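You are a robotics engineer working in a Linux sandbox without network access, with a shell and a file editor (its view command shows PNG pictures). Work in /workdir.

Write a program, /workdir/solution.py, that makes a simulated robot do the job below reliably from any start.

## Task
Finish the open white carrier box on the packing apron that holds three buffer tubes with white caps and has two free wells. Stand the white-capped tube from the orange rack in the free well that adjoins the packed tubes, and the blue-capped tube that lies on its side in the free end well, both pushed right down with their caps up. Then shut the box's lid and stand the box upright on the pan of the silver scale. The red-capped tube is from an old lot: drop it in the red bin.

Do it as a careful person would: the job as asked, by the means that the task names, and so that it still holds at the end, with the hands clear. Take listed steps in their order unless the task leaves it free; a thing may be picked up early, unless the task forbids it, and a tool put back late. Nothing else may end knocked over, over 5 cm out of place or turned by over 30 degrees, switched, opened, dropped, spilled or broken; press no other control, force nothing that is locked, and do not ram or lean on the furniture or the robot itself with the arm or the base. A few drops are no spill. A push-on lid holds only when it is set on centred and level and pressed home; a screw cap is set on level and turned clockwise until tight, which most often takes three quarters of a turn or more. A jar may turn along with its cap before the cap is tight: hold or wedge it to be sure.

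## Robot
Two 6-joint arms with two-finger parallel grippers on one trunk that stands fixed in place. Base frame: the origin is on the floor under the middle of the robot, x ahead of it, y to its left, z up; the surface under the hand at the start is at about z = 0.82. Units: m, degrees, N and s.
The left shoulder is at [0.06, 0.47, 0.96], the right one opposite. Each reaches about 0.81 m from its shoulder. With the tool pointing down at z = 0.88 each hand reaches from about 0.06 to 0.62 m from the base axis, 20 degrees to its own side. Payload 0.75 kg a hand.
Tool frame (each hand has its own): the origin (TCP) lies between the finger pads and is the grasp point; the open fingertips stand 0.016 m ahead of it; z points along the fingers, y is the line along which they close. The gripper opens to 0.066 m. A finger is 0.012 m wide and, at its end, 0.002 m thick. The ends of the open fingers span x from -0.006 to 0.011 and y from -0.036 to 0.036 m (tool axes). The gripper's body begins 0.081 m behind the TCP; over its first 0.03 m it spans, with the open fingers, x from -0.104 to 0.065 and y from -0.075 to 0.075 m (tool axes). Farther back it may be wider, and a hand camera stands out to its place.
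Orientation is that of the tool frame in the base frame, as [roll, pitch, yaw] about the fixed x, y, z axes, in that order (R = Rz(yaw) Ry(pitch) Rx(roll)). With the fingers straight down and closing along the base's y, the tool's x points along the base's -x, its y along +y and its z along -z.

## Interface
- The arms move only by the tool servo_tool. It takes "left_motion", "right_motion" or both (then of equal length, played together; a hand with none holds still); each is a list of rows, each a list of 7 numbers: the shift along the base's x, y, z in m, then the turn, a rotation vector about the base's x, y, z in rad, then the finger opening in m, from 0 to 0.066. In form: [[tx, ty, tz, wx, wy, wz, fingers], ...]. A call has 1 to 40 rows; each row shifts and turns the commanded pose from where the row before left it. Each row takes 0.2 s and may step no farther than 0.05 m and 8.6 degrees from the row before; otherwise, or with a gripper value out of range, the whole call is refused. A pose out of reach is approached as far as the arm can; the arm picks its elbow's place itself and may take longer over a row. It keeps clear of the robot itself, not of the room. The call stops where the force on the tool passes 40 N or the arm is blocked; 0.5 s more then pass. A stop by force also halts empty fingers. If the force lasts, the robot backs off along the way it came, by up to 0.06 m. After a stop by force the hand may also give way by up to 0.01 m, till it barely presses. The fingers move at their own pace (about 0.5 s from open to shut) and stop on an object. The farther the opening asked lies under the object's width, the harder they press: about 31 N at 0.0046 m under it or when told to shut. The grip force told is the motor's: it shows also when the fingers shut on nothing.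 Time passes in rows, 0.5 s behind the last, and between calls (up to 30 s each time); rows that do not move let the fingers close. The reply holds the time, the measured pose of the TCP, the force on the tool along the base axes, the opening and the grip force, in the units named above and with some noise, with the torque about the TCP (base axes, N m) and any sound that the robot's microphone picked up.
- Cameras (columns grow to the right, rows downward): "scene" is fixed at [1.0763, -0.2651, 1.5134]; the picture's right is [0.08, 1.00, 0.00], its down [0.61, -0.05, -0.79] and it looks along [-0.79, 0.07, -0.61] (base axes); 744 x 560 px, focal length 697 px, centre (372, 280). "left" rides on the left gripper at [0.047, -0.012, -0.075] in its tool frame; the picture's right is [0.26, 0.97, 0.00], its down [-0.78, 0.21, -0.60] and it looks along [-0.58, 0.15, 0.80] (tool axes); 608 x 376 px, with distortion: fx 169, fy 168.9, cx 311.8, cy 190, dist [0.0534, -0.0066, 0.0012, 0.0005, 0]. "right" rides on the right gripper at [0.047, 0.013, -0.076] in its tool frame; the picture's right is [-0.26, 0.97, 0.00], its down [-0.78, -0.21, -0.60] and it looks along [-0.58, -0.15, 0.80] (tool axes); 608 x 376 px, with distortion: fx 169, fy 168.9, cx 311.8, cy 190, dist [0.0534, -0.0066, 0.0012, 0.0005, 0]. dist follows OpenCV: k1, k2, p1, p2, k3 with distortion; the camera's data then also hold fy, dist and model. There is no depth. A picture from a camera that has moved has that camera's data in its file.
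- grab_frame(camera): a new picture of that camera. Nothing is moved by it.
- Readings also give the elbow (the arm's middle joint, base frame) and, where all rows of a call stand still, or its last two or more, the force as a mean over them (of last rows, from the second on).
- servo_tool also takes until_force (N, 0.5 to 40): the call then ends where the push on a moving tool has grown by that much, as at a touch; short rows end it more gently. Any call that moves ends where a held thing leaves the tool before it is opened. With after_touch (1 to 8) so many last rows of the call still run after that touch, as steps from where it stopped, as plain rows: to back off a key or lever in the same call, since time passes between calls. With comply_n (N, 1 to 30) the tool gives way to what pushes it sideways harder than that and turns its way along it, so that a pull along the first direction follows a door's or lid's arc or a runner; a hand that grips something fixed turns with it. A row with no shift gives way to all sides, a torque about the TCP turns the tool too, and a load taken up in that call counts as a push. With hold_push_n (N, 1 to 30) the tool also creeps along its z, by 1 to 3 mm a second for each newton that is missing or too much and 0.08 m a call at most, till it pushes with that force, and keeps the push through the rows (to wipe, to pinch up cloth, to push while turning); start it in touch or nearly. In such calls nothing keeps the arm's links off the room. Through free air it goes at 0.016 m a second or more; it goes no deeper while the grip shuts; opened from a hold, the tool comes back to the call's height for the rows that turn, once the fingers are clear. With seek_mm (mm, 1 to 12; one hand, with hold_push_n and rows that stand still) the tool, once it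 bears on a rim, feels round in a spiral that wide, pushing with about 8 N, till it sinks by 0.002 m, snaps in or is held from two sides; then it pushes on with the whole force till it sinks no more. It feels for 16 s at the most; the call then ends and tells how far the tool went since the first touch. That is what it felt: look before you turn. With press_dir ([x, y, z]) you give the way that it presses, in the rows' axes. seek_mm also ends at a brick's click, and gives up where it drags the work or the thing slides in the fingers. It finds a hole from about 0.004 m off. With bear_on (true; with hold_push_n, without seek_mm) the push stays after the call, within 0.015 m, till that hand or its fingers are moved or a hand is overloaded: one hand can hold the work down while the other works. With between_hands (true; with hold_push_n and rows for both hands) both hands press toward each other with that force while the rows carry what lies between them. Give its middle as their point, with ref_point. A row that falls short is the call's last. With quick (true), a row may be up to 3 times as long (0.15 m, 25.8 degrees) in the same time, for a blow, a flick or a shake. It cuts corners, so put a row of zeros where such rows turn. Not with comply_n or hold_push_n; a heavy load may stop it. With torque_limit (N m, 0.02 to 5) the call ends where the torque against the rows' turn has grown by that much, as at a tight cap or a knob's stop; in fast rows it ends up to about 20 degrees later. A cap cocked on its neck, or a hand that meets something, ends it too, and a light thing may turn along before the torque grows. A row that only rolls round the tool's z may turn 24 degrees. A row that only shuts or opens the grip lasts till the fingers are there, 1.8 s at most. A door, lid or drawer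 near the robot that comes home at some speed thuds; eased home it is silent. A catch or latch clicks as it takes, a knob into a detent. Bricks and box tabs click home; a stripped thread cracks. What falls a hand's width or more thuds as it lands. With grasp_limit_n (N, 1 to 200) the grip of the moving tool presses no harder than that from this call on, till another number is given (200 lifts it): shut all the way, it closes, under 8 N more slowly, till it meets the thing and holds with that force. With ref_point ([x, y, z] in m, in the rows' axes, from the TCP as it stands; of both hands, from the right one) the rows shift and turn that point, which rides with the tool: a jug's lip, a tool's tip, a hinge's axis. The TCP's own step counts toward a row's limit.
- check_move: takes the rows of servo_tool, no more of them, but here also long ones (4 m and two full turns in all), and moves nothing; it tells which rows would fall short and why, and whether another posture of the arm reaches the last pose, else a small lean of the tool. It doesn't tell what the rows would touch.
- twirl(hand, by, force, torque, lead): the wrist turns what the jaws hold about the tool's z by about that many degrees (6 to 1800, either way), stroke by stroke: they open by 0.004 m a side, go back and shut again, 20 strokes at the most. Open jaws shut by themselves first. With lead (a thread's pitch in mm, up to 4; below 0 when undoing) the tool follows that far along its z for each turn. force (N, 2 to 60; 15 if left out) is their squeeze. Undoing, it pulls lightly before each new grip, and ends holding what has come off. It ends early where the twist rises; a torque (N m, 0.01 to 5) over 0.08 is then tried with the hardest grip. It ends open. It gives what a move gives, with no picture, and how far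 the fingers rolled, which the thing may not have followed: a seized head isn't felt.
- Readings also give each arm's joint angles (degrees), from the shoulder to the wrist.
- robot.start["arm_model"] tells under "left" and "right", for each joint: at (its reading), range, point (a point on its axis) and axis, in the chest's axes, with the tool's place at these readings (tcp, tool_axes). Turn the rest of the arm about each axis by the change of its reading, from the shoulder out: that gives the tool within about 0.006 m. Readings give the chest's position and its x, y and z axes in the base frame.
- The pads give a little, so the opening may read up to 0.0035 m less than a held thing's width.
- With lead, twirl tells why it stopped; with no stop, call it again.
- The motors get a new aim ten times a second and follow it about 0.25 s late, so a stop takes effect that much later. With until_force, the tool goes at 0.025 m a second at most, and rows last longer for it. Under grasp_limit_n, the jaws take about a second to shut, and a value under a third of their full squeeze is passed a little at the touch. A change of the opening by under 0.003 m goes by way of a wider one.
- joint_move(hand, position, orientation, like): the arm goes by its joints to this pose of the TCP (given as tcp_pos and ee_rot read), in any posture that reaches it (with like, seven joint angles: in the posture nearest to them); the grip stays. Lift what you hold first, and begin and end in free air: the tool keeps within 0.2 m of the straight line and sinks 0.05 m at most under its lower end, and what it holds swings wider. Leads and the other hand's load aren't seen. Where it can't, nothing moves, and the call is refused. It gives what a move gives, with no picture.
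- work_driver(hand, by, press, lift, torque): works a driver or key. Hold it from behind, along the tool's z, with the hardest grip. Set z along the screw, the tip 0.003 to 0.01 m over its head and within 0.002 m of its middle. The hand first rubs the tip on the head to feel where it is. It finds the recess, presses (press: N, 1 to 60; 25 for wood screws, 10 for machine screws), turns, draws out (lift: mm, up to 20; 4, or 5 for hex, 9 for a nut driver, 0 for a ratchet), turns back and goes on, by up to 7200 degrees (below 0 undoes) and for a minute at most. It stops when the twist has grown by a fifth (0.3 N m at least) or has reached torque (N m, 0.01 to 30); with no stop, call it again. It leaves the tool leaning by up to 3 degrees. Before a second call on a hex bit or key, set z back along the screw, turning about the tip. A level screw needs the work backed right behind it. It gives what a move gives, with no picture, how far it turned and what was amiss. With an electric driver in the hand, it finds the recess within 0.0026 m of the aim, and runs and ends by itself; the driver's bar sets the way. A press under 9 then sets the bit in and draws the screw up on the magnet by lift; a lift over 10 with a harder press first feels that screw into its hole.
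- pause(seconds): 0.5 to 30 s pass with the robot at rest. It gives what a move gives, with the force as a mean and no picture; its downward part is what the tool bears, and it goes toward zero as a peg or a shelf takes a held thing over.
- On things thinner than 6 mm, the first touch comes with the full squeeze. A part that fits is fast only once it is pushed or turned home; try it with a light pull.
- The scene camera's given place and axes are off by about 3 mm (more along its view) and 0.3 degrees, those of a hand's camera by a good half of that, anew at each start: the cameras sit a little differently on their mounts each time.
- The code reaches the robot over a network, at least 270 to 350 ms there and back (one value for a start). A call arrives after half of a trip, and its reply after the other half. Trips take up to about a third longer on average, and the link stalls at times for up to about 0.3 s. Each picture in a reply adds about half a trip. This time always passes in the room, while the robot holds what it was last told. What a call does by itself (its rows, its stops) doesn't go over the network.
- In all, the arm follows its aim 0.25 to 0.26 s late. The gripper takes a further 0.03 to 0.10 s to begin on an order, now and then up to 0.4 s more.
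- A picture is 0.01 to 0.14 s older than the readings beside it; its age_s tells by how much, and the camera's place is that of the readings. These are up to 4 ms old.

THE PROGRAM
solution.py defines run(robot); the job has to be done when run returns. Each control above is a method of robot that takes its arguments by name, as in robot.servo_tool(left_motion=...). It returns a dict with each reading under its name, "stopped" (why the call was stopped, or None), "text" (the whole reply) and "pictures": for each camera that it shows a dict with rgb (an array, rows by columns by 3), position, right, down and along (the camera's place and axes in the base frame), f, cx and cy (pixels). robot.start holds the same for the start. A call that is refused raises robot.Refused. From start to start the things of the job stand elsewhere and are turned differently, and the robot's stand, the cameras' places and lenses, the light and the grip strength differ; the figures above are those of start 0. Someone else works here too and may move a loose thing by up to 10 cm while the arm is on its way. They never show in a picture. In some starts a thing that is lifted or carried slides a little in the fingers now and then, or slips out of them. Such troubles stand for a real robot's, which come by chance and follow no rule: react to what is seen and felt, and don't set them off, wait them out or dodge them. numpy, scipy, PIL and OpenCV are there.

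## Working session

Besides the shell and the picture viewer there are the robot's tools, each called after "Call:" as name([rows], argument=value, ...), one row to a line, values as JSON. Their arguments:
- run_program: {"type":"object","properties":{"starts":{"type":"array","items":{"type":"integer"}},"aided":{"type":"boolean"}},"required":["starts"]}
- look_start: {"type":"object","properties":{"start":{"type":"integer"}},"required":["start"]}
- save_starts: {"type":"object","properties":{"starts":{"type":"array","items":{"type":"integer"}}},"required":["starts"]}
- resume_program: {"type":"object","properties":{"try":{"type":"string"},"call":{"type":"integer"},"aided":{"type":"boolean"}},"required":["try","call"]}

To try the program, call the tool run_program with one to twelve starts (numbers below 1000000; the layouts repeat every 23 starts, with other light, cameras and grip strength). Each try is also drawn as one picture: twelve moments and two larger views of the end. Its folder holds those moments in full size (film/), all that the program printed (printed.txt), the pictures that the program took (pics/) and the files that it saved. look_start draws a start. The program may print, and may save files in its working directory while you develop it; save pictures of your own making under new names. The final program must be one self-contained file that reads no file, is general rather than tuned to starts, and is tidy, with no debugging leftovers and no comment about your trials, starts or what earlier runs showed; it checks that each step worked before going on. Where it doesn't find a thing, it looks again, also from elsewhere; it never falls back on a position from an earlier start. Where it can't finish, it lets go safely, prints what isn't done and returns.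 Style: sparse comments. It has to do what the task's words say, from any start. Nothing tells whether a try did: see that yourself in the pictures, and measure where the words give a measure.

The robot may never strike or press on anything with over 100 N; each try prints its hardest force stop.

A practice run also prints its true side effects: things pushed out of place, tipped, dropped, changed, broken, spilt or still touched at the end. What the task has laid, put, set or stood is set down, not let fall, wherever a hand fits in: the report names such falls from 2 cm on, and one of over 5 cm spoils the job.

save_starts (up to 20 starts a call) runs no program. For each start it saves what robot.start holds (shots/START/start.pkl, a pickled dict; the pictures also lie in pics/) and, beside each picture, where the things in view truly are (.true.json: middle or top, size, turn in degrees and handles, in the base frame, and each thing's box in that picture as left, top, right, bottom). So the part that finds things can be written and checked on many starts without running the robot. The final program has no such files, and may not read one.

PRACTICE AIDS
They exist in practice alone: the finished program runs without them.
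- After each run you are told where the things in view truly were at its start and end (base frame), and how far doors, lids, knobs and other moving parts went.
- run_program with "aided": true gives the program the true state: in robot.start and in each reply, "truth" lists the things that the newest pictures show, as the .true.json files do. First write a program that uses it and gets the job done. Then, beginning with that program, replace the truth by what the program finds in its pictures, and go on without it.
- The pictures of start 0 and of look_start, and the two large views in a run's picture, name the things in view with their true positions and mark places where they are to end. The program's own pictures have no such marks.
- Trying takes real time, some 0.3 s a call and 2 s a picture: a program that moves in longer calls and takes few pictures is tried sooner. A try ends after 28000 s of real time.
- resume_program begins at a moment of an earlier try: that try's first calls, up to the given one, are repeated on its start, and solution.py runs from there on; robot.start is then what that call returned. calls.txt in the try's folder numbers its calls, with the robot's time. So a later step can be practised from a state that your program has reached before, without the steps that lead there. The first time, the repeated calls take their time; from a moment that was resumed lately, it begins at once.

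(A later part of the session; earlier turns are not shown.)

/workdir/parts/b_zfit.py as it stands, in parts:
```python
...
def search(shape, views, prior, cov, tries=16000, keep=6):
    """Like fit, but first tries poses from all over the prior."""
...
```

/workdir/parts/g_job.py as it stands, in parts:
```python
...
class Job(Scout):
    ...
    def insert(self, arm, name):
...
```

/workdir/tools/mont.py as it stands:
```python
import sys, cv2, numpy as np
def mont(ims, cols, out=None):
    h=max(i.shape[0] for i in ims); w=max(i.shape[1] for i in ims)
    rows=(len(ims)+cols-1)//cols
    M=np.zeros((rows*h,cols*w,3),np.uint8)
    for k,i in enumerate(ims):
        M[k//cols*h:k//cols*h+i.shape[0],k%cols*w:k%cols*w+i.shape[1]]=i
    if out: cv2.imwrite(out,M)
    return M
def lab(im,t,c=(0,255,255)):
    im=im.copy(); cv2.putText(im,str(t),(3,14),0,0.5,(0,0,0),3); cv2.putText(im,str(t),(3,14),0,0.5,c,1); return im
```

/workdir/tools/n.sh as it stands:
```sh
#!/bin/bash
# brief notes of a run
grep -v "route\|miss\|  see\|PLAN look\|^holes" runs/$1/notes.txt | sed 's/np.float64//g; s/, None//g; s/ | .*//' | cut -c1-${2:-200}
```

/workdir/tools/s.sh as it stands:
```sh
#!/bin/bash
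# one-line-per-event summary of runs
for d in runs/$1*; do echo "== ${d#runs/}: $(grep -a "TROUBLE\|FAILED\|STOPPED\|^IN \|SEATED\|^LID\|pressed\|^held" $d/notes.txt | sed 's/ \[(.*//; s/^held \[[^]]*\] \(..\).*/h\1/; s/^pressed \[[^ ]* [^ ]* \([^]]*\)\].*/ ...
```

Call:
run_program(starts=[40,53,41,42,43,44,45,46], aided=true)

```text
start 40: the program ran to its end; ended at 528 s after 197 calls; force stops 0; side effects: none; picture: runs/023_start40/film.png
truly, at the start (base frame, m): packed small tube middle [0.636, -0.112, 0.846], turned -90.0 degrees; fourth well of the carrier box in dial pocket 3 top [0.4, 0.065, 0.822], turned -90.0 degrees; loose small tube middle [0.433, -0.073, 0.826], turned 0.0 degrees; last well of the carrier box in dial pocket 3 top [0.4, 0.05, 0.822], turned -90.0 degrees; box lid middle [0.417, 0.08, 0.883], turned to 120.0 degrees (shut 0.0, open 115.0); carrier box middle [0.4, 0.08, 0.845], turned -90.0 degrees; check scale pan top [0.368, -0.18, 0.838], turned -90.0 degrees; red-capped old-lot tube middle [0.53, -0.331, 0.83], turned -101.0 degrees; reject bin middle [0.39, -0.412, 0.855], turned 176.0 degrees; check scale tare button middle [0.292, -0.225, 0.839], slid to -0.0 (shut 0.0, open 0.002); packed small tube middle [0.4, 0.095, 0.845], turned -53.0 degrees; packed small tube middle [0.4, 0.08, 0.845], turned -16.0 degrees; packed small tube middle [0.4, 0.11, 0.845], turned -90.0 degrees; check scale middle [0.35, -0.18, 0.829], turned -90.0 degrees; box lid middle [0.567, 0.0, 0.889], turned to 120.0 degrees (shut 0.0, open 115.0); carrier box middle [0.55, 0.0, 0.851], turned -90.0 degrees
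truly, at the end (base frame, m): fourth well of the carrier box in dial pocket 3 top [0.369, -0.165, 0.84], turned 90.0 degrees; last well of the carrier box in dial pocket 3 top [0.369, -0.15, 0.84], turned 90.0 degrees; box lid middle [0.371, -0.18, 0.889], turned to -0.0 degrees (shut 0.0, open 115.0); carrier box middle [0.369, -0.18, 0.863], turned 90.0 degrees; check scale pan top [0.368, -0.18, 0.838], turned -90.0 degrees; red-capped old-lot tube middle [0.39, -0.408, 0.83], turned -178.0 degrees; reject bin middle [0.39, -0.412, 0.855], turned 176.0 degrees; print button middle [0.513, -0.565, 0.9], slid to -0.0 (shut 0.0, open 0.004); index button middle [0.546, 0.463, 0.895], slid to -0.0 (shut 0.0, open 0.004); reset button middle [0.546, 0.527, 0.895], slid to -0.0 (shut 0.0, open 0.004); emergency stop button middle [0.55, 0.591, 0.916], slid to 0.0 (shut 0.0, open 0.007); printer lid middle [0.591, -0.535, 0.902], turned to -0.0 degrees (shut 0.0, open 105.0); label printer middle [0.551, -0.535, 0.857], turned -90.0 degrees; used label roll middle [0.587, -0.535, 0.854], turned 0.0 degrees; feeder switch middle [0.636, 0.463, 0.901], turned to 0.0 degrees (shut 0.0, open 90.0); hood light switch middle [0.636, 0.527, 0.901], turned to 90.0 degrees (shut 0.0, open 90.0)
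truly, parts that move: box lid turns from 0 (shut) to 115 (open) degrees: 120 at the start, 120 to 120 on the way, 120 at the end; check scale tare button slides from 0 (shut) to 2 (open) mm: -0 at the start, -0 to -0 on the way, -0 at the end; box lid turns from 0 (shut) to 115 (open) degrees: 120 at the start, 120 to 120 on the way, 120 at the end; print button slides from 0 (shut) to 4 (open) mm: -0 at the start, -0 to -0 on the way, -0 at the end; printer lid turns from 0 (shut) to 105 (open) degrees: -0 at the start, -0 to -0 on the way, -0 at the end; box lid turns from 0 (shut) to 115 (open) degrees: 120 at the start, -0 to 120 on the way, -0 at the end; check button slides from 0 (shut) to 4 (open) mm: -0 at the start, -0 to -0 on the way, -0 at the end; index button slides from 0 (shut) to 4 (open) mm: -0 at the start, -0 to -0 on the way, -0 at the end

start 53: the program ran to its end; ended at 454 s after 179 calls; force stops 0; side effects: none; picture: runs/023_start53/film.png
truly, at the start (base frame, m): packed small tube middle [0.636, -0.062, 0.846], turned -90.0 degrees; fourth well of the carrier box in dial pocket 3 top [0.4, 0.115, 0.822], turned -90.0 degrees; loose small tube middle [0.433, -0.023, 0.826], turned 0.0 degrees; last well of the carrier box in dial pocket 3 top [0.4, 0.1, 0.822], turned -90.0 degrees; box lid middle [0.417, 0.13, 0.883], turned to 120.0 degrees (shut 0.0, open 115.0); carrier box middle [0.4, 0.13, 0.845], turned -90.0 degrees; check scale pan top [0.368, -0.13, 0.838], turned -90.0 degrees; red-capped old-lot tube middle [0.53, -0.281, 0.83], turned -101.0 degrees; reject bin middle [0.273, -0.382, 0.855], turned 59.0 degrees; packed small tube middle [0.4, 0.13, 0.845], turned -16.0 degrees; packed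 small tube middle [0.4, 0.145, 0.845], turned -53.0 degrees; packed small tube middle [0.4, 0.16, 0.845], turned -90.0 degrees; shipping carton left flap middle [0.462, -0.919, 0.904], turned to 7.0 degrees (shut -90.0, open 60.0); shipping carton front flap middle [0.414, -0.997, 0.909], turned to 6.0 degrees (shut -90.0, open 60.0); print button middle [0.513, -0.515, 0.9], slid to -0.0 (shut 0.0, open 0.004); label printer plug middle [0.602, -0.678, 0.872], turned -90.0 degrees
truly, at the end (base frame, m): fourth well of the carrier box in dial pocket 3 top [0.371, -0.146, 0.84], turned -80.0 degrees; last well of the carrier box in dial pocket 3 top [0.374, -0.161, 0.84], turned -80.0 degrees; box lid middle [0.366, -0.131, 0.889], turned to -0.0 degrees (shut 0.0, open 115.0); carrier box middle [0.368, -0.131, 0.863], turned -80.0 degrees; check scale pan top [0.368, -0.13, 0.838], turned -90.0 degrees; red-capped old-lot tube middle [0.239, -0.398, 0.83], turned -130.0 degrees; reject bin middle [0.273, -0.382, 0.855], turned 59.0 degrees; print button middle [0.513, -0.515, 0.9], slid to -0.0 (shut 0.0, open 0.004); index button middle [0.546, 0.513, 0.895], slid to -0.0 (shut 0.0, open 0.004); check button middle [0.546, 0.448, 0.895], slid to -0.0 (shut 0.0, open 0.004); reset button middle [0.546, 0.577, 0.895], slid to -0.0 (shut 0.0, open 0.004); emergency stop button middle [0.55, 0.641, 0.916], slid to 0.0 (shut 0.0, open 0.007); printer lid middle [0.591, -0.485, 0.902], turned to -0.0 degrees (shut 0.0, open 105.0); label printer middle [0.551, -0.485, 0.857], turned -90.0 degrees; label printer cord middle [0.545, -0.623, 0.831]; feeder switch middle [0.636, 0.513, 0.901], turned to 0.0 degrees (shut 0.0, open 90.0)
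truly, parts that move: box lid turns from 0 (shut) to 115 (open) degrees: 120 at the start, -0 to 127.7 on the way, -0 at the end; shipping carton left flap turns from -90 (shut) to 60 (open) degrees: 7 at the start, 7 to 7 on the way, 7 at the end; shipping carton front flap turns from -90 (shut) to 60 (open) degrees: 6 at the start, 6 to 6 on the way, 6 at the end; print button slides from 0 (shut) to 4 (open) mm: -0 at the start, -0 to -0 on the way, -0 at the end; printer lid turns from 0 (shut) to 105 (open) degrees: -0 at the start, -0 to -0 on the way, -0 at the end; box lid turns from 0 (shut) to 115 (open) degrees: 120 at the start, 120 to 127.7 on the way, 127.7 at the end; check scale tare button slides from 0 (shut) to 2 (open) mm: -0 at the start, -0 to -0 on the way, -0 at the end; box lid turns from 0 (shut) to 115 (open) degrees: 120 at the start, 120 to 120 on the way, 120 at the end

start 41: the program ran to its end; ended at 450 s after 172 calls; force stops 0; side effects: none; picture: runs/023_start41/film.png
truly, at the start (base frame, m): packed small tube middle [0.636, -0.062, 0.846], turned -90.0 degrees; fourth well of the carrier box in dial pocket 3 top [0.4, 0.115, 0.822], turned -90.0 degrees; loose small tube middle [0.433, -0.023, 0.826], turned 0.0 degrees; last well of the carrier box in dial pocket 3 top [0.4, 0.1, 0.822], turned -90.0 degrees; box lid middle [0.417, 0.13, 0.883], turned to 120.0 degrees (shut 0.0, open 115.0); carrier box middle [0.4, 0.13, 0.845], turned -90.0 degrees; check scale pan top [0.368, -0.13, 0.838], turned -90.0 degrees; red-capped old-lot tube middle [0.53, -0.281, 0.83], turned -101.0 degrees; reject bin middle [0.366, -0.355, 0.855], turned 143.0 degrees; check scale tare button middle [0.292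, -0.175, 0.839], slid to -0.0 (shut 0.0, open 0.002); packed small tube middle [0.4, 0.16, 0.845], turned -90.0 degrees; packed small tube middle [0.4, 0.145, 0.845], turned -53.0 degrees; packed small tube middle [0.4, 0.13, 0.845], turned -16.0 degrees; check scale middle [0.35, -0.13, 0.829], turned -90.0 degrees; box lid middle [0.567, 0.05, 0.889], turned to 120.0 degrees (shut 0.0, open 115.0); carrier box middle [0.55, 0.05, 0.851], turned -90.0 degrees
truly, at the end (base frame, m): fourth well of the carrier box in dial pocket 3 top [0.371, -0.148, 0.84], turned -80.0 degrees; last well of the carrier box in dial pocket 3 top [0.374, -0.163, 0.84], turned -80.0 degrees; box lid middle [0.367, -0.134, 0.889], turned to -0.0 degrees (shut 0.0, open 115.0); carrier box middle [0.369, -0.134, 0.863], turned -80.0 degrees; check scale pan top [0.368, -0.13, 0.838], turned -90.0 degrees; red-capped old-lot tube middle [0.362, -0.361, 0.83], turned -31.0 degrees; reject bin middle [0.366, -0.355, 0.855], turned 143.0 degrees; print button middle [0.513, -0.515, 0.9], slid to -0.0 (shut 0.0, open 0.004); index button middle [0.546, 0.513, 0.895], slid to -0.0 (shut 0.0, open 0.004); check button middle [0.546, 0.449, 0.895], slid to -0.0 (shut 0.0, open 0.004); reset button middle [0.546, 0.577, 0.895], slid to -0.0 (shut 0.0, open 0.004); emergency stop button middle [0.55, 0.641, 0.916], slid to 0.0 (shut 0.0, open 0.007); printer lid middle [0.591, -0.485, 0.902], turned to -0.0 degrees (shut 0.0, open 105.0); label printer middle [0.551, -0.485, 0.857], turned -90.0 degrees; feeder switch middle [0.636, 0.513, 0.901], turned to 0.0 degrees (shut 0.0, open 90.0); label printer cord middle [0.546, -0.622, 0.831]
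truly, parts that move: box lid turns from 0 (shut) to 115 (open) degrees: 120 at the start, 119.8 to 121.8 on the way, 119.8 at the end; check scale tare button slides from 0 (shut) to 2 (open) mm: -0 at the start, -0 to -0 on the way, -0 at the end; box lid turns from 0 (shut) to 115 (open) degrees: 120 at the start, 120 to 120 on the way, 120 at the end; box lid turns from 0 (shut) to 115 (open) degrees: 120 at the start, -0 to 121.8 on the way, -0 at the end; index button slides from 0 (shut) to 4 (open) mm: -0 at the start, -0 to -0 on the way, -0 at the end; check button slides from 0 (shut) to 4 (open) mm: -0 at the start, -0 to -0 on the way, -0 at the end; reset button slides from 0 (shut) to 4 (open) mm: -0 at the start, -0 to -0 on the way, -0 at the end; emergency stop button slides from 0 (shut) to 7 (open) mm: 0 at the start, 0 to 0 on the way, 0 at the end

start 42: the program ran to its end; ended at 428 s after 156 calls; force stops 0; side effects: none; picture: runs/023_start42/film.png
truly, at the start (base frame, m): packed small tube middle [0.636, -0.112, 0.846], turned -90.0 degrees; fourth well of the carrier box in dial pocket 3 top [0.4, 0.065, 0.822], turned -90.0 degrees; loose small tube middle [0.433, -0.073, 0.826], turned 0.0 degrees; last well of the carrier box in dial pocket 3 top [0.4, 0.05, 0.822], turned -90.0 degrees; box lid middle [0.417, 0.08, 0.883], turned to 120.0 degrees (shut 0.0, open 115.0); carrier box middle [0.4, 0.08, 0.845], turned -90.0 degrees; check scale pan top [0.368, -0.18, 0.838], turned -90.0 degrees; red-capped old-lot tube middle [0.53, -0.331, 0.83], turned -101.0 degrees; reject bin middle [0.346, -0.411, 0.855], turned -79.0 degrees; check scale tare button middle [0.292, -0.225, 0.839], slid to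 -0.0 (shut 0.0, open 0.002); check scale middle [0.35, -0.18, 0.829], turned -90.0 degrees; packed small tube middle [0.4, 0.08, 0.845], turned -16.0 degrees; packed small tube middle [0.4, 0.095, 0.845], turned -53.0 degrees; packed small tube middle [0.4, 0.11, 0.845], turned -90.0 degrees; steel tray middle [0.535, -0.335, 0.828], turned -95.0 degrees; box lid middle [0.567, 0.0, 0.889], turned to 120.0 degrees (shut 0.0, open 115.0)
truly, at the end (base frame, m): box lid middle [0.37, -0.18, 0.889], turned to -0.0 degrees (shut 0.0, open 115.0); carrier box middle [0.368, -0.18, 0.863], turned 89.0 degrees; check scale pan top [0.368, -0.18, 0.838], turned -90.0 degrees; red-capped old-lot tube middle [0.329, -0.418, 0.83], turned 47.0 degrees; reject bin middle [0.346, -0.411, 0.855], turned -79.0 degrees; print button middle [0.513, -0.565, 0.9], slid to -0.0 (shut 0.0, open 0.004); reset button middle [0.546, 0.527, 0.895], slid to -0.0 (shut 0.0, open 0.004); emergency stop button middle [0.55, 0.591, 0.916], slid to 0.0 (shut 0.0, open 0.007); printer lid middle [0.591, -0.535, 0.902], turned to -0.0 degrees (shut 0.0, open 105.0); label printer middle [0.551, -0.535, 0.857], turned -90.0 degrees; hood light switch middle [0.636, 0.527, 0.901], turned to 90.0 degrees (shut 0.0, open 90.0); check scale tare button middle [0.292, -0.225, 0.839], slid to -0.0 (shut 0.0, open 0.002); steel tray middle [0.536, -0.332, 0.828], turned -95.0 degrees; main switch middle [0.636, 0.591, 0.9], turned to 90.0 degrees (shut 0.0, open 90.0); label printer cord middle [0.546, -0.672, 0.831]; check scale middle [0.35, -0.18, 0.829], turned -90.0 degrees
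truly, parts that move: box lid turns from 0 (shut) to 115 (open) degrees: 120 at the start, 120 to 120 on the way, 120 at the end; check scale tare button slides from 0 (shut) to 2 (open) mm: -0 at the start, -0 to -0 on the way, -0 at the end; box lid turns from 0 (shut) to 115 (open) degrees: 120 at the start, 120 to 120 on the way, 120 at the end; print button slides from 0 (shut) to 4 (open) mm: -0 at the start, -0 to -0 on the way, -0 at the end; printer lid turns from 0 (shut) to 105 (open) degrees: -0 at the start, -0 to -0 on the way, -0 at the end; box lid turns from 0 (shut) to 115 (open) degrees: 120 at the start, -0 to 120 on the way, -0 at the end; check button slides from 0 (shut) to 4 (open) mm: -0 at the start, -0 to -0 on the way, -0 at the end; reset button slides from 0 (shut) to 4 (open) mm: -0 at the start, -0 to -0 on the way, -0 at the end

start 43: the program ran to its end; ended at 342 s after 115 calls; force stops 0; side effects: none; picture: runs/023_start43/film.png
truly, at the start (base frame, m): packed small tube middle [0.636, 0.138, 0.846], turned -90.0 degrees; fourth well of the carrier box in dial pocket 3 top [0.4, 0.315, 0.822], turned -90.0 degrees; loose small tube middle [0.433, 0.177, 0.826], turned 0.0 degrees; last well of the carrier box in dial pocket 3 top [0.4, 0.3, 0.822], turned -90.0 degrees; box lid middle [0.417, 0.33, 0.883], turned to 120.0 degrees (shut 0.0, open 115.0); carrier box middle [0.4, 0.33, 0.845], turned -90.0 degrees; check scale pan top [0.368, 0.07, 0.838], turned -90.0 degrees; red-capped old-lot tube middle [0.53, -0.081, 0.83], turned -101.0 degrees; reject bin middle [0.303, -0.179, 0.855], turned 35.0 degrees; check scale tare button middle [0.292, 0.025, 0.839], slid to -0.0 (shut 0.0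, open 0.002); check scale middle [0.35, 0.07, 0.829], turned -90.0 degrees; packed small tube middle [0.4, 0.33, 0.845], turned -16.0 degrees; packed small tube middle [0.4, 0.345, 0.845], turned -53.0 degrees; packed small tube middle [0.4, 0.36, 0.845], turned -90.0 degrees; steel tray middle [0.535, -0.085, 0.828], turned -95.0 degrees; box lid middle [0.567, 0.25, 0.889], turned to 120.0 degrees (shut 0.0, open 115.0)
truly, at the end (base frame, m): packed small tube middle [0.4, 0.315, 0.845], turned -76.0 degrees; fourth well of the carrier box in dial pocket 3 top [0.399, 0.315, 0.822], turned -91.0 degrees; loose small tube middle [0.433, 0.177, 0.826], turned 0.0 degrees; last well of the carrier box in dial pocket 3 top [0.399, 0.3, 0.822], turned -91.0 degrees; box lid middle [0.416, 0.33, 0.883], turned to 120.0 degrees (shut 0.0, open 115.0); carrier box middle [0.399, 0.33, 0.845], turned -91.0 degrees; check scale pan top [0.368, 0.07, 0.838], turned -90.0 degrees; red-capped old-lot tube middle [0.321, -0.203, 0.83], turned -159.0 degrees; reject bin middle [0.303, -0.179, 0.855], turned 35.0 degrees; packed small tube middle [0.4, 0.36, 0.845], turned -91.0 degrees; packed small tube middle [0.4, 0.345, 0.845], turned -54.0 degrees; packed small tube middle [0.399, 0.33, 0.845], turned -17.0 degrees; print button middle [0.513, -0.315, 0.9], slid to -0.0 (shut 0.0, open 0.004); shipping carton left flap middle [0.462, -0.719, 0.904], turned to 7.0 degrees (shut -90.0, open 60.0); check button middle [0.546, 0.649, 0.895], slid to -0.0 (shut 0.0, open 0.004); label printer plug middle [0.602, -0.477, 0.872], turned -90.0 degrees
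truly, parts that move: box lid turns from 0 (shut) to 115 (open) degrees: 120 at the start, 120 to 120 on the way, 120 at the end; check scale tare button slides from 0 (shut) to 2 (open) mm: -0 at the start, -0 to -0 on the way, -0 at the end; box lid turns from 0 (shut) to 115 (open) degrees: 120 at the start, 120 to 120 on the way, 120 at the end; box lid turns from 0 (shut) to 115 (open) degrees: 120 at the start, 120 to 120 on the way, 120 at the end; check button slides from 0 (shut) to 4 (open) mm: -0 at the start, -0 to -0 on the way, -0 at the end; print button slides from 0 (shut) to 4 (open) mm: -0 at the start, -0 to -0 on the way, -0 at the end; top drawer slides from 0 (shut) to 340 (open) mm: 0 at the start, 0 to 0 on the way, 0 at the end; box lid turns from 0 (shut) to 115 (open) degrees: 120 at the start, 120 to 120 on the way, 120 at the end
Not done (the blue-capped tube is nowhere to be seen): stand the blue-capped tube in its well, shut the lid, stand the box on the scale.

start 44: the program ran to its end; ended at 451 s after 162 calls; force stops 0; side effects: none; picture: runs/023_start44/film.png
truly, at the start (base frame, m): packed small tube middle [0.636, -0.062, 0.846], turned -90.0 degrees; fourth well of the carrier box in dial pocket 3 top [0.4, 0.115, 0.822], turned -90.0 degrees; loose small tube middle [0.433, -0.023, 0.826], turned 0.0 degrees; last well of the carrier box in dial pocket 3 top [0.4, 0.1, 0.822], turned -90.0 degrees; box lid middle [0.417, 0.13, 0.883], turned to 120.0 degrees (shut 0.0, open 115.0); carrier box middle [0.4, 0.13, 0.845], turned -90.0 degrees; check scale pan top [0.368, -0.13, 0.838], turned -90.0 degrees; red-capped old-lot tube middle [0.53, -0.281, 0.83], turned -101.0 degrees;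 reject bin middle [0.325, -0.33, 0.855], turned 140.0 degrees; check scale tare button middle [0.292, -0.175, 0.839], slid to -0.0 (shut 0.0, open 0.002); check scale middle [0.35, -0.13, 0.829], turned -90.0 degrees; packed small tube middle [0.4, 0.13, 0.845], turned -16.0 degrees; packed small tube middle [0.4, 0.145, 0.845], turned -53.0 degrees; packed small tube middle [0.4, 0.16, 0.845], turned -90.0 degrees; box lid middle [0.567, 0.05, 0.889], turned to 120.0 degrees (shut 0.0, open 115.0); carrier box middle [0.55, 0.05, 0.851], turned -90.0 degrees
truly, at the end (base frame, m): last well of the carrier box in dial pocket 3 top [0.374, -0.161, 0.84], turned -79.0 degrees; box lid middle [0.366, -0.132, 0.889], turned to -0.0 degrees (shut 0.0, open 115.0); carrier box middle [0.368, -0.131, 0.863], turned -79.0 degrees; check scale pan top [0.368, -0.13, 0.838], turned -90.0 degrees; red-capped old-lot tube middle [0.289, -0.319, 0.83], turned 146.0 degrees; reject bin middle [0.325, -0.33, 0.855], turned 140.0 degrees; print button middle [0.513, -0.515, 0.9], slid to -0.0 (shut 0.0, open 0.004); index button middle [0.546, 0.513, 0.895], slid to -0.0 (shut 0.0, open 0.004); check button middle [0.546, 0.449, 0.895], slid to -0.0 (shut 0.0, open 0.004); reset button middle [0.546, 0.577, 0.895], slid to -0.0 (shut 0.0, open 0.004); emergency stop button middle [0.55, 0.641, 0.916], slid to 0.0 (shut 0.0, open 0.007); printer lid middle [0.591, -0.485, 0.902], turned to -0.0 degrees (shut 0.0, open 105.0); label printer middle [0.551, -0.485, 0.857], turned -90.0 degrees; label printer cord middle [0.546, -0.622, 0.831]; hood light switch middle [0.636, 0.577, 0.901], turned to 90.0 degrees (shut 0.0, open 90.0); main switch middle [0.636, 0.641, 0.9], turned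 to 90.0 degrees (shut 0.0, open 90.0)
truly, parts that move: box lid turns from 0 (shut) to 115 (open) degrees: 120 at the start, 120 to 120 on the way, 120 at the end; check scale tare button slides from 0 (shut) to 2 (open) mm: -0 at the start, -0 to -0 on the way, -0 at the end; box lid turns from 0 (shut) to 115 (open) degrees: 120 at the start, 120 to 120 on the way, 120 at the end; box lid turns from 0 (shut) to 115 (open) degrees: 120 at the start, -0 to 120 on the way, -0 at the end; print button slides from 0 (shut) to 4 (open) mm: -0 at the start, -0 to -0 on the way, -0 at the end; printer lid turns from 0 (shut) to 105 (open) degrees: -0 at the start, -0 to -0 on the way, -0 at the end; index button slides from 0 (shut) to 4 (open) mm: -0 at the start, -0 to -0 on the way, -0 at the end; check button slides from 0 (shut) to 4 (open) mm: -0 at the start, -0 to -0 on the way, -0 at the end

start 45: the program ran to its end; ended at 443 s after 162 calls; force stops 0; side effects: none; picture: runs/023_start45/film.png
truly, at the start (base frame, m): packed small tube middle [0.636, -0.112, 0.846], turned -90.0 degrees; fourth well of the carrier box in dial pocket 3 top [0.4, 0.065, 0.822], turned -90.0 degrees; loose small tube middle [0.433, -0.073, 0.826], turned 0.0 degrees; last well of the carrier box in dial pocket 3 top [0.4, 0.05, 0.822], turned -90.0 degrees; box lid middle [0.417, 0.08, 0.883], turned to 120.0 degrees (shut 0.0, open 115.0); carrier box middle [0.4, 0.08, 0.845], turned -90.0 degrees; check scale pan top [0.368, -0.18, 0.838], turned -90.0 degrees; red-capped old-lot tube middle [0.53, -0.331, 0.83], turned -101.0 degrees; reject bin middle [0.275, -0.407, 0.855], turned -114.0 degrees; check scale tare button middle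 [0.292, -0.225, 0.839], slid to -0.0 (shut 0.0, open 0.002); check scale middle [0.35, -0.18, 0.829], turned -90.0 degrees; packed small tube middle [0.4, 0.08, 0.845], turned -16.0 degrees; packed small tube middle [0.4, 0.095, 0.845], turned -53.0 degrees; packed small tube middle [0.4, 0.11, 0.845], turned -90.0 degrees; box lid middle [0.567, 0.0, 0.889], turned to 120.0 degrees (shut 0.0, open 115.0); carrier box middle [0.55, 0.0, 0.851], turned -90.0 degrees
truly, at the end (base frame, m): box lid middle [0.37, -0.18, 0.889], turned to -0.0 degrees (shut 0.0, open 115.0); carrier box middle [0.368, -0.18, 0.863], turned 90.0 degrees; red-capped old-lot tube middle [0.244, -0.429, 0.83], turned -127.0 degrees; reject bin middle [0.275, -0.407, 0.855], turned -114.0 degrees; print button middle [0.513, -0.565, 0.9], slid to -0.0 (shut 0.0, open 0.004); index button middle [0.546, 0.463, 0.895], slid to -0.0 (shut 0.0, open 0.004); reset button middle [0.546, 0.527, 0.895], slid to -0.0 (shut 0.0, open 0.004); emergency stop button middle [0.55, 0.591, 0.916], slid to 0.0 (shut 0.0, open 0.007); check button middle [0.546, 0.399, 0.895], slid to -0.0 (shut 0.0, open 0.004); printer lid middle [0.591, -0.535, 0.902], turned to -0.0 degrees (shut 0.0, open 105.0); label printer middle [0.551, -0.535, 0.857], turned -90.0 degrees; steel tray middle [0.534, -0.335, 0.828], turned -95.0 degrees; main switch middle [0.636, 0.591, 0.9], turned to 90.0 degrees (shut 0.0, open 90.0); check scale middle [0.35, -0.18, 0.829], turned -90.0 degrees; air regulator knob middle [0.735, 0.53, 0.97], turned to 0.0 degrees (shut -540.0, open 360.0); air valve middle [0.735, 0.45, 0.97], turned to 0.0 degrees (shut 0.0, open 90.0)
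truly, parts that move: box lid turns from 0 (shut) to 115 (open) degrees: 120 at the start, 11.8 to 120 on the way, 11.8 at the end; check scale tare button slides from 0 (shut) to 2 (open) mm: -0 at the start, -0 to -0 on the way, -0 at the end; box lid turns from 0 (shut) to 115 (open) degrees: 120 at the start, 120 to 120 on the way, 120 at the end; box lid turns from 0 (shut) to 115 (open) degrees: 120 at the start, -0 to 120 on the way, -0 at the end; print button slides from 0 (shut) to 4 (open) mm: -0 at the start, -0 to -0 on the way, -0 at the end; printer lid turns from 0 (shut) to 105 (open) degrees: -0 at the start, -0 to -0 on the way, -0 at the end; check button slides from 0 (shut) to 4 (open) mm: -0 at the start, -0 to -0 on the way, -0 at the end; index button slides from 0 (shut) to 4 (open) mm: -0 at the start, -0 to -0 on the way, -0 at the end

start 46: the program ran to its end; ended at 760 s after 244 calls; force stops 0; side effects: box tipped; box was pushed out of place; box/lid was changed; picture: runs/023_start46/film.png
truly, at the start (base frame, m): packed small tube middle [0.636, -0.112, 0.846], turned -90.0 degrees; fourth well of the carrier box in dial pocket 3 top [0.4, 0.065, 0.822], turned -90.0 degrees; loose small tube middle [0.433, -0.073, 0.826], turned 0.0 degrees; last well of the carrier box in dial pocket 3 top [0.4, 0.05, 0.822], turned -90.0 degrees; box lid middle [0.417, 0.08, 0.883], turned to 120.0 degrees (shut 0.0, open 115.0); carrier box middle [0.4, 0.08, 0.845], turned -90.0 degrees; check scale pan top [0.368, -0.18, 0.838], turned -90.0 degrees; red-capped old-lot tube middle [0.53, -0.331, 0.83], turned -101.0 degrees; reject bin middle [0.351, -0.458, 0.855], turned 18.0 degrees; check scale tare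 button middle [0.292, -0.225, 0.839], slid to -0.0 (shut 0.0, open 0.002); packed small tube middle [0.4, 0.08, 0.845], turned -16.0 degrees; packed small tube middle [0.4, 0.095, 0.845], turned -53.0 degrees; packed small tube middle [0.4, 0.11, 0.845], turned -90.0 degrees; check scale middle [0.35, -0.18, 0.829], turned -90.0 degrees; steel tray middle [0.535, -0.335, 0.828], turned -95.0 degrees; box lid middle [0.567, 0.0, 0.889], turned to 120.0 degrees (shut 0.0, open 115.0)
truly, at the end (base frame, m): last well of the carrier box in dial pocket 3 top [0.397, 0.05, 0.822], turned -90.0 degrees; carrier box middle [0.397, 0.08, 0.845], turned -90.0 degrees; check scale pan top [0.368, -0.18, 0.838], turned -90.0 degrees; red-capped old-lot tube middle [0.349, -0.45, 0.83], turned -156.0 degrees; reject bin middle [0.351, -0.458, 0.855], turned 18.0 degrees; print button middle [0.513, -0.565, 0.9], slid to -0.0 (shut 0.0, open 0.004); index button middle [0.546, 0.463, 0.895], slid to -0.0 (shut 0.0, open 0.004); reset button middle [0.546, 0.527, 0.895], slid to -0.0 (shut 0.0, open 0.004); emergency stop button middle [0.55, 0.591, 0.916], slid to 0.0 (shut 0.0, open 0.007); check button middle [0.546, 0.399, 0.895], slid to -0.0 (shut 0.0, open 0.004); printer lid middle [0.591, -0.535, 0.902], turned to -0.0 degrees (shut 0.0, open 105.0); label printer middle [0.551, -0.535, 0.857], turned -90.0 degrees; feeder switch middle [0.636, 0.463, 0.901], turned to 0.0 degrees (shut 0.0, open 90.0); hood light switch middle [0.636, 0.527, 0.901], turned to 90.0 degrees (shut 0.0, open 90.0); check scale tare button middle [0.292, -0.225, 0.839], slid to -0.0 (shut 0.0, open 0.002); steel tray middle [0.534, -0.337, 0.828], turned -95.0 degrees
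truly, parts that move: box lid turns from 0 (shut) to 115 (open) degrees: 120 at the start, 120 to 123 on the way, 123 at the end; check scale tare button slides from 0 (shut) to 2 (open) mm: -0 at the start, -0 to -0 on the way, -0 at the end; box lid turns from 0 (shut) to 115 (open) degrees: 120 at the start, 120 to 120 on the way, 120 at the end; print button slides from 0 (shut) to 4 (open) mm: -0 at the start, -0 to -0 on the way, -0 at the end; printer lid turns from 0 (shut) to 105 (open) degrees: -0 at the start, -0 to -0 on the way, -0 at the end; box lid turns from 0 (shut) to 115 (open) degrees: 120 at the start, -0 to 123.1 on the way, -0 at the end; emergency stop button slides from 0 (shut) to 7 (open) mm: 0 at the start, 0 to 0 on the way, 0 at the end; feeder switch turns from 0 (shut) to 90 (open) degrees: 0 at the start, 0 to 0 on the way, 0 at the end
Not done (the scale is nowhere to be seen): stand the box on the scale.
```

```bash
cd /workdir; tools/s.sh 023; tools/n.sh 023_start46 150 | tail -62
```

```text
== 023_start40: h54;in1;S0.70 tint 0.13 proud 0.4;h75;in3;S0.38 tint 0.36 proud 0.5;p54.0;LID [0.59 0.5  0.24];h88;bin202
== 023_start41: h55;in1;S0.82 tint 0.07 proud 0.5;h74;in2;S0.38 tint 0.46 proud -0.9;p52.7;LID [0.7 0.6 0.3];h86;bin196
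== 023_start42: h54;in1;S0.83 tint 0.12 proud 0.5;h74;in1;S0.37 tint 0.42 proud 1.3;p53.5;LID [0.65 0.55 0.27];h86;bin228
== 023_start43: h37;in1;S0.76 tint 0.08 proud 0.9;TROUBLE Missing('the blue-capped tube is nowhere to be seen') 90;FAILED the blue-capped tube is nowhere to be seen;h11;bin188
== 023_start44: h54;in1;S0.88 tint 0.06 proud 1.3;h74;in1;S0.41 tint 0.36 proud 1.3;p52.3;LID [0.71 0.6  0.29];h87;bin216
== 023_start45: h54;in1;S0.85 tint 0.09 proud 1.1;h74;in1;S0.38 tint 0.44 proud 0.7;p54.2;LID [0.6  0.5  0.24];h86;bin190
== 023_start46: h58;in3;S0.86 tint 0.12 proud 0.5;h66;in1;S0.39 tint 0.48 proud -1.0;p53.2;LID [0.66 0.57 0.3 ];TROUBLE Missing('the scale is nowhere to be seen') 219;FAILED the scale is nowhere to be seen;h86;bin206
== 023_start53: h54;in1;S0.88 tint 0.13 proud 0.5;h68;in1;S0.47 tint 0.38 proud 1.6;p53.3;LID [0.66 0.61 0.35];h86;bin216
tip [12.0 1.7 64.2] [-22.3  -2.2] held [4.6 -0.2 8.2] [([0.403, 0.066, 0.905], 24, -93.0)] [([0.4, 0.08, 0.845], 0, -90.0), ([0.418, 0.08, 0.883], 122
tip [-1.2 1.9 63.1] [-3.2 -0.3] held [4.9 -0.3 8.1] [([0.398, 0.067, 0.906], 3, -93.0)] [([0.4, 0.08, 0.845], 0, -90.0), ([0.418, 0.08, 0.883], 123.0)
tip [1.3 0.0 45.9] [-2.8  0.1] held [4.8 -0.3 8.2] [([0.4, 0.065, 0.889], 3, -94.0)] [([0.4, 0.08, 0.845], 0, -90.0), ([0.418, 0.08, 0.883], 123.0)]
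tip [0.4 0.0 34.8] [-2.7 -0.1] held [4.7 -0.3 8.2] [([0.399, 0.065, 0.878], 3, -94.0)] [([0.4, 0.08, 0.845], 0, -90.0), ([0.418, 0.08, 0.883], 123.0)]
tip [0.4 1.9 34.5] [-3.2 -0.4] held [4.6 -0.3 8.2] [([0.399, 0.068, 0.877], 4, -94.0)] [([0.4, 0.081, 0.845], 0, -90.0), ([0.418, 0.081, 0.883], 123.1
tip [0.3 -1.1 53.4] [-2.5  0.4] held [4.8 -0.3 8.3] [([0.4, 0.065, 0.896], 3, -94.0)] [([0.4, 0.081, 0.845], 0, -90.0), ([0.418, 0.081, 0.883], 123.1)
tip [0.9 0.9 44.3] [-2.9 -0. ] held [4.8 -0.3 8.2] [([0.4, 0.067, 0.887], 4, -94.0)] [([0.4, 0.081, 0.845], 0, -90.0), ([0.418, 0.081, 0.883], 123.1)]
tip [-0.2 1.1 38.9] [-2.8 -0.3] held [4.7 -0.3 8.2] [([0.399, 0.067, 0.882], 4, -94.0)] [([0.4, 0.081, 0.845], 0, -90.0), ([0.418, 0.081, 0.883], 123.
tip [-0.3 0.3 36.6] [-2.9 -0.1] held [4.6 -0.3 8.3] [([0.399, 0.067, 0.88], 4, -94.0)] [([0.4, 0.081, 0.845], 0, -90.0), ([0.418, 0.081, 0.883], 123.1
tip [-0.5 -0.8 26.5] [-2.8  0.4] held [4.6 -0.3 8.3] [([0.398, 0.066, 0.87], 4, -94.0)] [([0.4, 0.081, 0.845], 0, -90.0), ([0.418, 0.081, 0.883], 123.
IN after 3
SEATED 0.86 tint 0.12 proud 0.5 [([0.401, 0.067, 0.845], 0, -95.0)] [([0.4, 0.081, 0.845], 0, -91.0), ([0.418, 0.081, 0.883], 123.1)]
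STEP stand the blue-capped tube in its well 108 353.4
HUNT 110 s blue-capped tube 0.42 (0.419 -0.244 9)
HUNT 112 r blue-capped tube 
HUNT 114 r blue-capped tube 0.30 (0.437 -0.065 82)
HUNT 116 r blue-capped tube 0.49 (0.436 -0.090 -83)
PLAN take the blue-capped tube 0.06 ['right', 'h96 l24', '']
gripped 0.0113 [1.4 -2.0 14.4]
held [2.1 -0.0 14.1] 66.17229370052891
PLAN put the blue-capped tube in 0.03 [0]
tip [-0.8 -0.9 66.3] [-2.5  0.6] held [2.1 -0.0 14.0] [([0.398, 0.051, 0.909], 6, 16.0)] [([0.4, 0.081, 0.845], 0, -91.0), ([0.418, 0.081, 0.883], 123
PLAN watch the box 0.83 ['', -100, 50, 180, 0.16]
tip [2.4 1.0 61.8] [-6.4 -0.4] held [2.3 -0.1 13.1] [([0.4, 0.052, 0.905], 6, 15.0)] [([0.4, 0.081, 0.845], 0, -91.0), ([0.418, 0.081, 0.883], 123.1)]
tip [0.4 -0.2 44.4] [-3.1  0.2] held [2.3 -0.1 13.2] [([0.399, 0.051, 0.887], 2, 14.0)] [([0.4, 0.081, 0.845], 0, -91.0), ([0.418, 0.081, 0.883], 123.
tip [0.3 0.0 35.2] [-3. -0.] held [2.3 -0.1 13.2] [([0.399, 0.051, 0.878], 2, 15.0)] [([0.4, 0.081, 0.845], 0, -91.0), ([0.418, 0.081, 0.883], 123.1)]
tip [0.1 0.0 28.1] [-3.   0.1] held [2.3 -0.1 13.2] [([0.399, 0.051, 0.871], 2, 15.0)] [([0.4, 0.081, 0.845], 0, -91.0), ([0.418, 0.081, 0.883], 123.1
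IN after 1
SEATED 0.39 tint 0.48 proud -1.0 [([0.4, 0.05, 0.845], 0, 15.0)] [([0.4, 0.081, 0.845], 0, -91.0), ([0.418, 0.081, 0.883], 123.1)]
STEP shut the lid 154 469.2
PLAN get at the lid 0.01 ['left', 'h0 l0']
folded thud
pressed [-3.6 -0.7 53.2] [ 5.2 -4.7 14.7]
LID [0.66 0.57 0.3 ] [([0.397, 0.08, 0.845], 0, -90.0), ([0.395, 0.08, 0.871], -0.0)]
STEP stand the box on the scale 181 534.0
HUNT 183 s scale 0.38 (0.593 0.671 90)
HUNT 185 l scale 
HUNT 187 l scale 0.20 (0.552 -0.364 -94)
HUNT 189 l scale 0.19 (0.356 -0.030 87)
HUNT 191 s scale 0.38 (0.593 0.672 90)
HUNT 193 r scale 0.16 (0.522 -0.007 -0)
HUNT 196 l scale 0.30 (0.511 -0.005 -86)
HUNT 199 r scale 0.17 (0.548 -0.027 -84)
HUNT 201 r scale 0.40 (0.359 -0.186 89)
HUNT 203 r scale 
HUNT 205 r scale 0.27 (0.623 -0.300 -4)
HUNT 208 l scale 0.37 (0.604 0.495 -90)
HUNT 211 r scale 0.28 (0.505 -0.321 174)
HUNT 213 r scale 0.29 (0.508 -0.324 175)
HUNT 216 l scale 0.26 (0.739 0.161 -26)
HUNT 219 r scale 0.36 (0.655 -0.177 86)
TROUBLE Missing('the scale is nowhere to be seen') 219
FAILED the scale is nowhere to be seen
STEP drop the red-capped tube in the bin 219 693.0
HUNT 221 s red-capped tube 0.67 (0.552 -0.335 -16)
HUNT 223 r red-capped tube 0.91 (0.548 -0.337 -18)
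PLAN take the red-capped tube 0.20 ['right', 'h0 l0', '']
gripped 0.0091 [-11.0 -0.8 11.3]
held [-11.2 -0.0 11.5] 86.15223951932461
PLAN reach the bin 0.20 ['']
PLAN reach the bin 0.20 ['']
IN BIN 206 4480 0.9970982142857143 0.8009245
```

View /workdir/runs/023_start46/film.png

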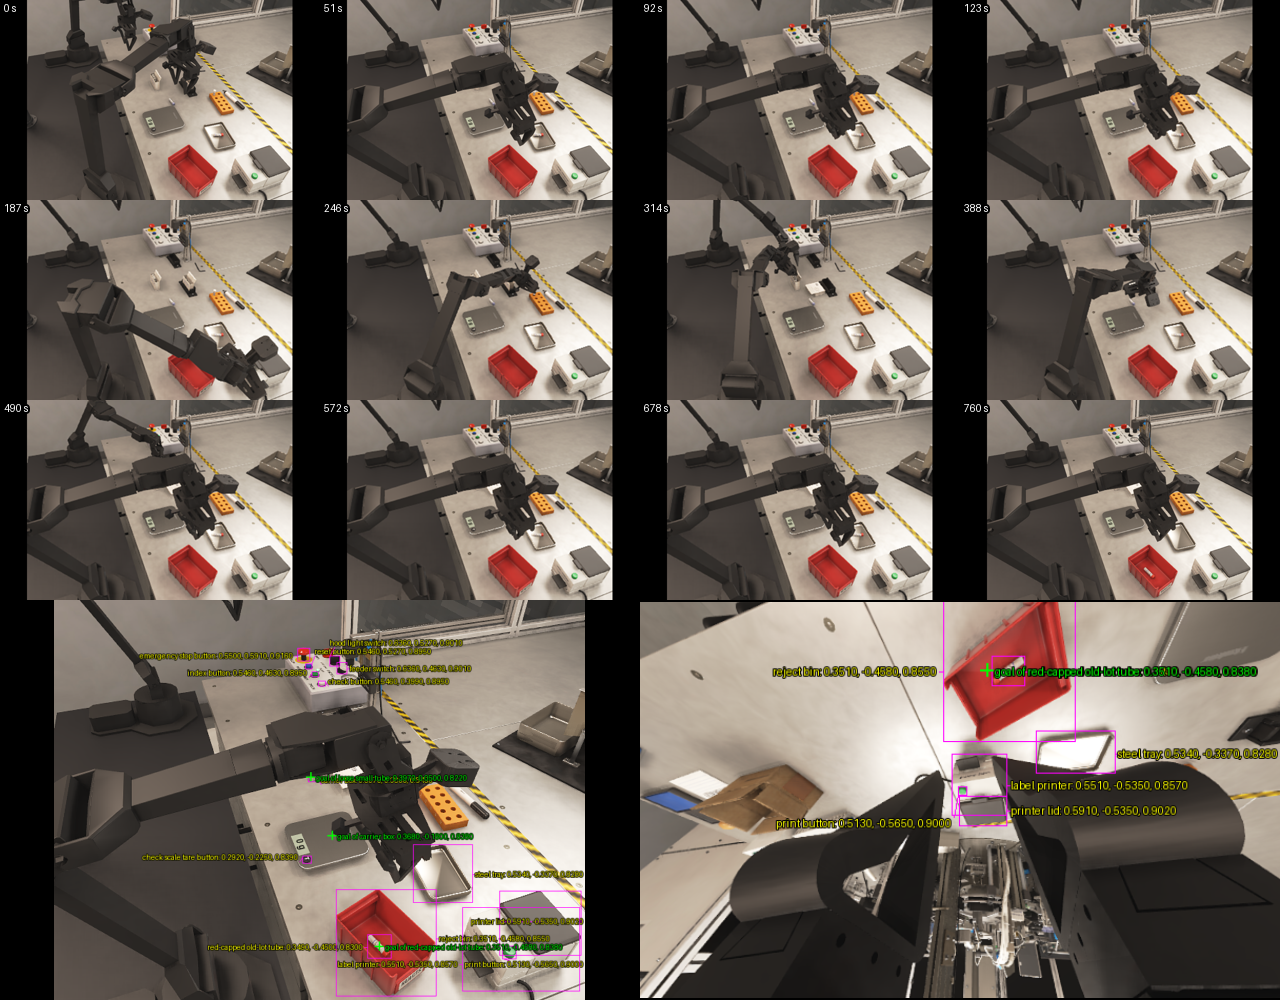

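```bash
cd /workdir && grep -av "miss\|PLAN look\|^holes" runs/023_start46/notes.txt | sed 's/np.float64//g' | cut -c1-130 | head -90 | grep -av "route\|  see . *[0-9]* . \(rack\|left\|right\)"; grep -a route runs/023_start46/notes.txt | sed -n 20,34p; ls runs/023_start46/hunt | head -40 | paste -sd' '
```

```text
HUNT 0 s rack 0.53 (0.652 -0.165 -95) | 0.53 (0.652 -0.165 85) | 0.23 (0.393 -0.419 -72) | 0.23 (0.393 -0.419 108)
HUNT 0 s bin 0.58 (0.356 -0.458 -162) | 0.55 (0.355 -0.456 18) | 0.50 (0.356 -0.460 -163) | 0.44 (0.355 -0.460 17)
  see 0 s bin 0.62/0.61 n71 [-3.8 -1.9 3.7 -0.0 -0.1 0.0]  
HUNT 0 s spare box 0.44 (0.298 -0.172 -0) | 0.33 (0.397 0.460 -49) | 0.33 (0.364 0.433 131) | 0.31 (0.507 -0.328 175)
  see 0 s spare box 0.49/0.48 n158 [-0.1 -0.4 -0.3 -0.0 -0.2 0.2]  
HUNT 0 s scale 0.34 (0.671 0.687 42) | 0.31 (0.612 0.672 89) | 0.29 (0.556 -0.338 -96) | 0.28 (0.677 -0.173 89)
HUNT 3 l scale 0.18 (0.535 -0.262 9) | 0.16 (0.524 -0.254 22) | 0.15 (0.472 -0.390 -141) | 0.15 (0.340 -0.042 83)
HUNT 5 l scale 0.24 (0.482 0.079 0) | 0.18 (0.358 0.073 -179) | 0.18 (0.572 -0.112 -125) | 0.17 (0.483 -0.011 -74)
HUNT 7 s scale 0.36 (0.385 0.124 -96) | 0.34 (0.634 0.525 -179) | 0.28 (0.649 0.663 56) | 0.27 (0.616 0.520 -91)
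HUNT 9 l scale 
HUNT 12 r scale 0.20 (0.523 0.169 -8) | 0.17 (0.525 0.159 -17) | 0.16 (0.521 0.140 -16) | 0.15 (0.473 0.045 -112)
HUNT 15 l scale 0.14 (0.503 -0.007 -90) | 0.13 (0.519 0.011 -67) | 0.11 (0.447 0.088 -86) | 0.11 (0.469 0.120 26)
HUNT 18 r scale 0.32 (0.357 -0.438 -80) | 0.24 (0.359 -0.438 -78) | 0.22 (0.397 -0.171 81) | 0.21 (0.381 -0.170 84)
HUNT 20 r scale 0.26 (0.358 -0.438 -79) | 0.17 (0.357 -0.439 -79) | 0.16 (0.360 -0.434 -80) | 0.11 (0.326 -0.445 -85)
HUNT 22 r scale 0.31 (0.646 0.034 3) | 0.27 (0.568 0.377 -2) | 0.25 (0.563 0.386 6) | 0.23 (0.563 0.287 -83)
HUNT 25 l scale 0.30 (0.626 0.512 -89) | 0.27 (0.614 0.530 -90) | 0.27 (0.624 0.495 -89) | 0.24 (0.564 0.301 -86)
HUNT 28 r scale 0.22 (0.513 -0.338 176) | 0.21 (0.508 -0.327 169) | 0.20 (0.591 -0.009 -92) | 0.19 (0.509 -0.345 86)
HUNT 31 l scale 0.29 (0.683 0.217 -96) | 0.28 (0.623 0.653 2) | 0.25 (0.616 0.265 90) | 0.23 (0.732 0.172 -25)
HUNT 34 r scale 0.35 (0.664 -0.175 87) | 0.31 (0.583 -0.591 178) | 0.30 (0.658 -0.180 88) | 0.29 (0.670 -0.165 81)
HUNT 36 r scale 
HUNT 39 l box 0.61 (0.408 0.085 1) | 0.12 (0.378 0.076 -179) | 0.11 (0.512 -0.308 168) | 0.06 (0.524 -0.275 -177)
HUNT 41 l box 0.73 (0.405 0.085 -0) | 0.49 (0.405 0.085 180) | 0.40 (0.406 0.116 180) | 0.32 (0.405 0.101 180)
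  see 41 l box 0.68/0.67 n204 [-0.1 0.2 2.4 -0.3 -0.7 0.1]  
STEP stand the white-capped tube in its well 41 208.3
  see 44 r white 0.55/0.53 n70 [-1.1 -0.7 0.3 0.0 0.1 0.0]  
PLAN take the white-capped tube 0.13 ['right', 'h10 l55', '']
  see 46 r white 0.57/0.57 n70 [0.6 0.1 0.2 0.0 0.1 -0.0]  
  see 48 r white 0.64/0.63 n70 [0.1 0.2 0.4 0.1 0.1 -0.0]  
  see 50 r white 0.76/0.74 n56 [0.3 0.1 0.7 -0.0 0.2 -0.0]  
gripped 0.011 [3.6 -0.0 10.6]
  see 55 r white 0.76/0.75 n50 [-0.8 -0.2 -0.0 0.8 3.1 0.0]  
held [4.0 -0.1 10.2] 58.24411468600482
PLAN put the white-capped tube in 0.10 [10]
  see 57 r box 0.77/0.75 n130 [4.5 -6.6 -0.1 -0.2 -0.2 -0.4]  
  see 57 r white 0.31/0.30 n51 [-0.0 -0.2 -0.0 -0.1 0.0 0.0]  REJECT
tip [-4.7 4.1 65.9] [-2.6 -0.2] held [4.0 -0.1 10.2] [([0.399, 0.07, 0.911], 23, -93.0)] [([0.4, 0.08, 0.845], 0, -90.0), ([0.417,
PLAN watch the box 0.68 ['', -100, 50, 180, 0.16]
  see 59 l box 0.72/0.71 n153 [0.5 3.4 -1.9 0.3 -0.3 0.7]  
  see 62 l box 0.73/0.72 n153 [0.1 0.0 -0.0 -0.0 -0.1 0.2]  
  see 62 r box 0.77/0.76 n133 [0.2 -0.1 -0.3 0.1 0.0 -0.2]  
  see 62 l white 0.85/0.83 n44 [-2.0 0.0 0.4 -1.8 -19.9 -0.0] wide 
  see 62 r white 0.80/0.80 n51 [-0.1 -0.2 0.2 0.5 -0.3 0.0]  
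tip [12.0 1.7 64.2] [-22.3  -2.2] held [4.6 -0.2 8.2] [([0.403, 0.066, 0.905], 24, -93.0)] [([0.4, 0.08, 0.845], 0, -90.0), ([0.41
  see 65 l box 0.74/0.74 n153 [-0.0 -0.1 -0.0 0.1 -0.1 0.0]  
  see 65 r box 0.81/0.80 n190 [1.1 -1.8 -0.9 -0.1 -0.2 -0.3]  
    route l 0 0.055 [0.095 0.095]
    route r 0 0.055 [0.095 0.095]
    route r 0 0.036 [0.091 0.08 ]
    route r 0 0.042 [0.077 0.095]
    route l 0 0.055 [0.095 0.095]
    route l 0 0.055 [0.095 0.095]
    route l 0 0.010 [0.033 0.095]
    route r 0 0.051 [0.095 0.091]
    route r 0 0.007 [0.08  0.049]
    route r 0.04 0.003 [0.006 0.008]
    route l 0 0.004 [0.095 0.018]
    route r 0.04 0.007 [0.031 0.095]
    route l 0.02 0.000 [0.016 0.027]
    route l 0 0.010 [0.029 0.095]
    route r 0 0.015 [0.095 0.055]
000_003_s_rack.jpg 000_005_s_bin.jpg 000_007_s_sparebox.jpg 000_009_s_scale.jpg 003_010_l_scale.jpg 005_012_l_scale.jpg 007_013_s_scale.jpg 009_014_l_scale.jpg 012_015_r_scale.jpg 015_017_l_scale.jpg 018_019_r_scale.jpg 020_020_r_scale.jpg 022_022_r_scale.jpg 025_024_l_scale.jpg 028_026_r_scale.jpg 031_027_l_scale.jpg 034_029_r_scale.jpg 036_030_r_scale.jpg 039_031_l_box.jpg 041_032_l_box.jpg 110_089_s_blue.jpg 112_091_r_blue.jpg 114_093_r_blue.jpg 116_095_r_blue.jpg 183_127_s_scale.jpg 185_129_l_scale.jpg 187_131_l_scale.jpg 189_134_l_scale.jpg 191_136_s_scale.jpg 193_138_r_scale.jpg 196_141_l_scale.jpg 199_142_r_scale.jpg 201_143_r_scale.jpg 203_146_r_scale.jpg 205_148_r_scale.jpg 208_150_l_scale.jpg 211_152_r_scale.jpg 213_153_r_scale.jpg 216_154_l_scale.jpg 219_156_r_scale.jpg
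```

```bash
cd /workdir && cat > tools/hu.py <<'E'
import sys,glob,cv2,re
sys.path.insert(0,'/workdir/tools')
from mont import mont
run,pat=sys.argv[1],sys.argv[2]; lo,hi=(int(sys.argv[3]),int(sys.argv[4])) if len(sys.argv)>4 else (0,9999)
fs=[f for f in sorted(glob.glob(f'/workdir/runs/{run}*/hunt/*.jpg')) if re.search(pat,f.split('/')[-1]) and lo<=int(f.split('/')[-1][:3])<=hi][:9]
mont([cv2.resize(cv2.imread(f),(608,400),interpolation=cv2.INTER_AREA) for f in fs],3,'/workdir/v/a.png')
E
python tools/hu.py 023_start46 'scale|spare' 0 30
```

```text
(no output)
```

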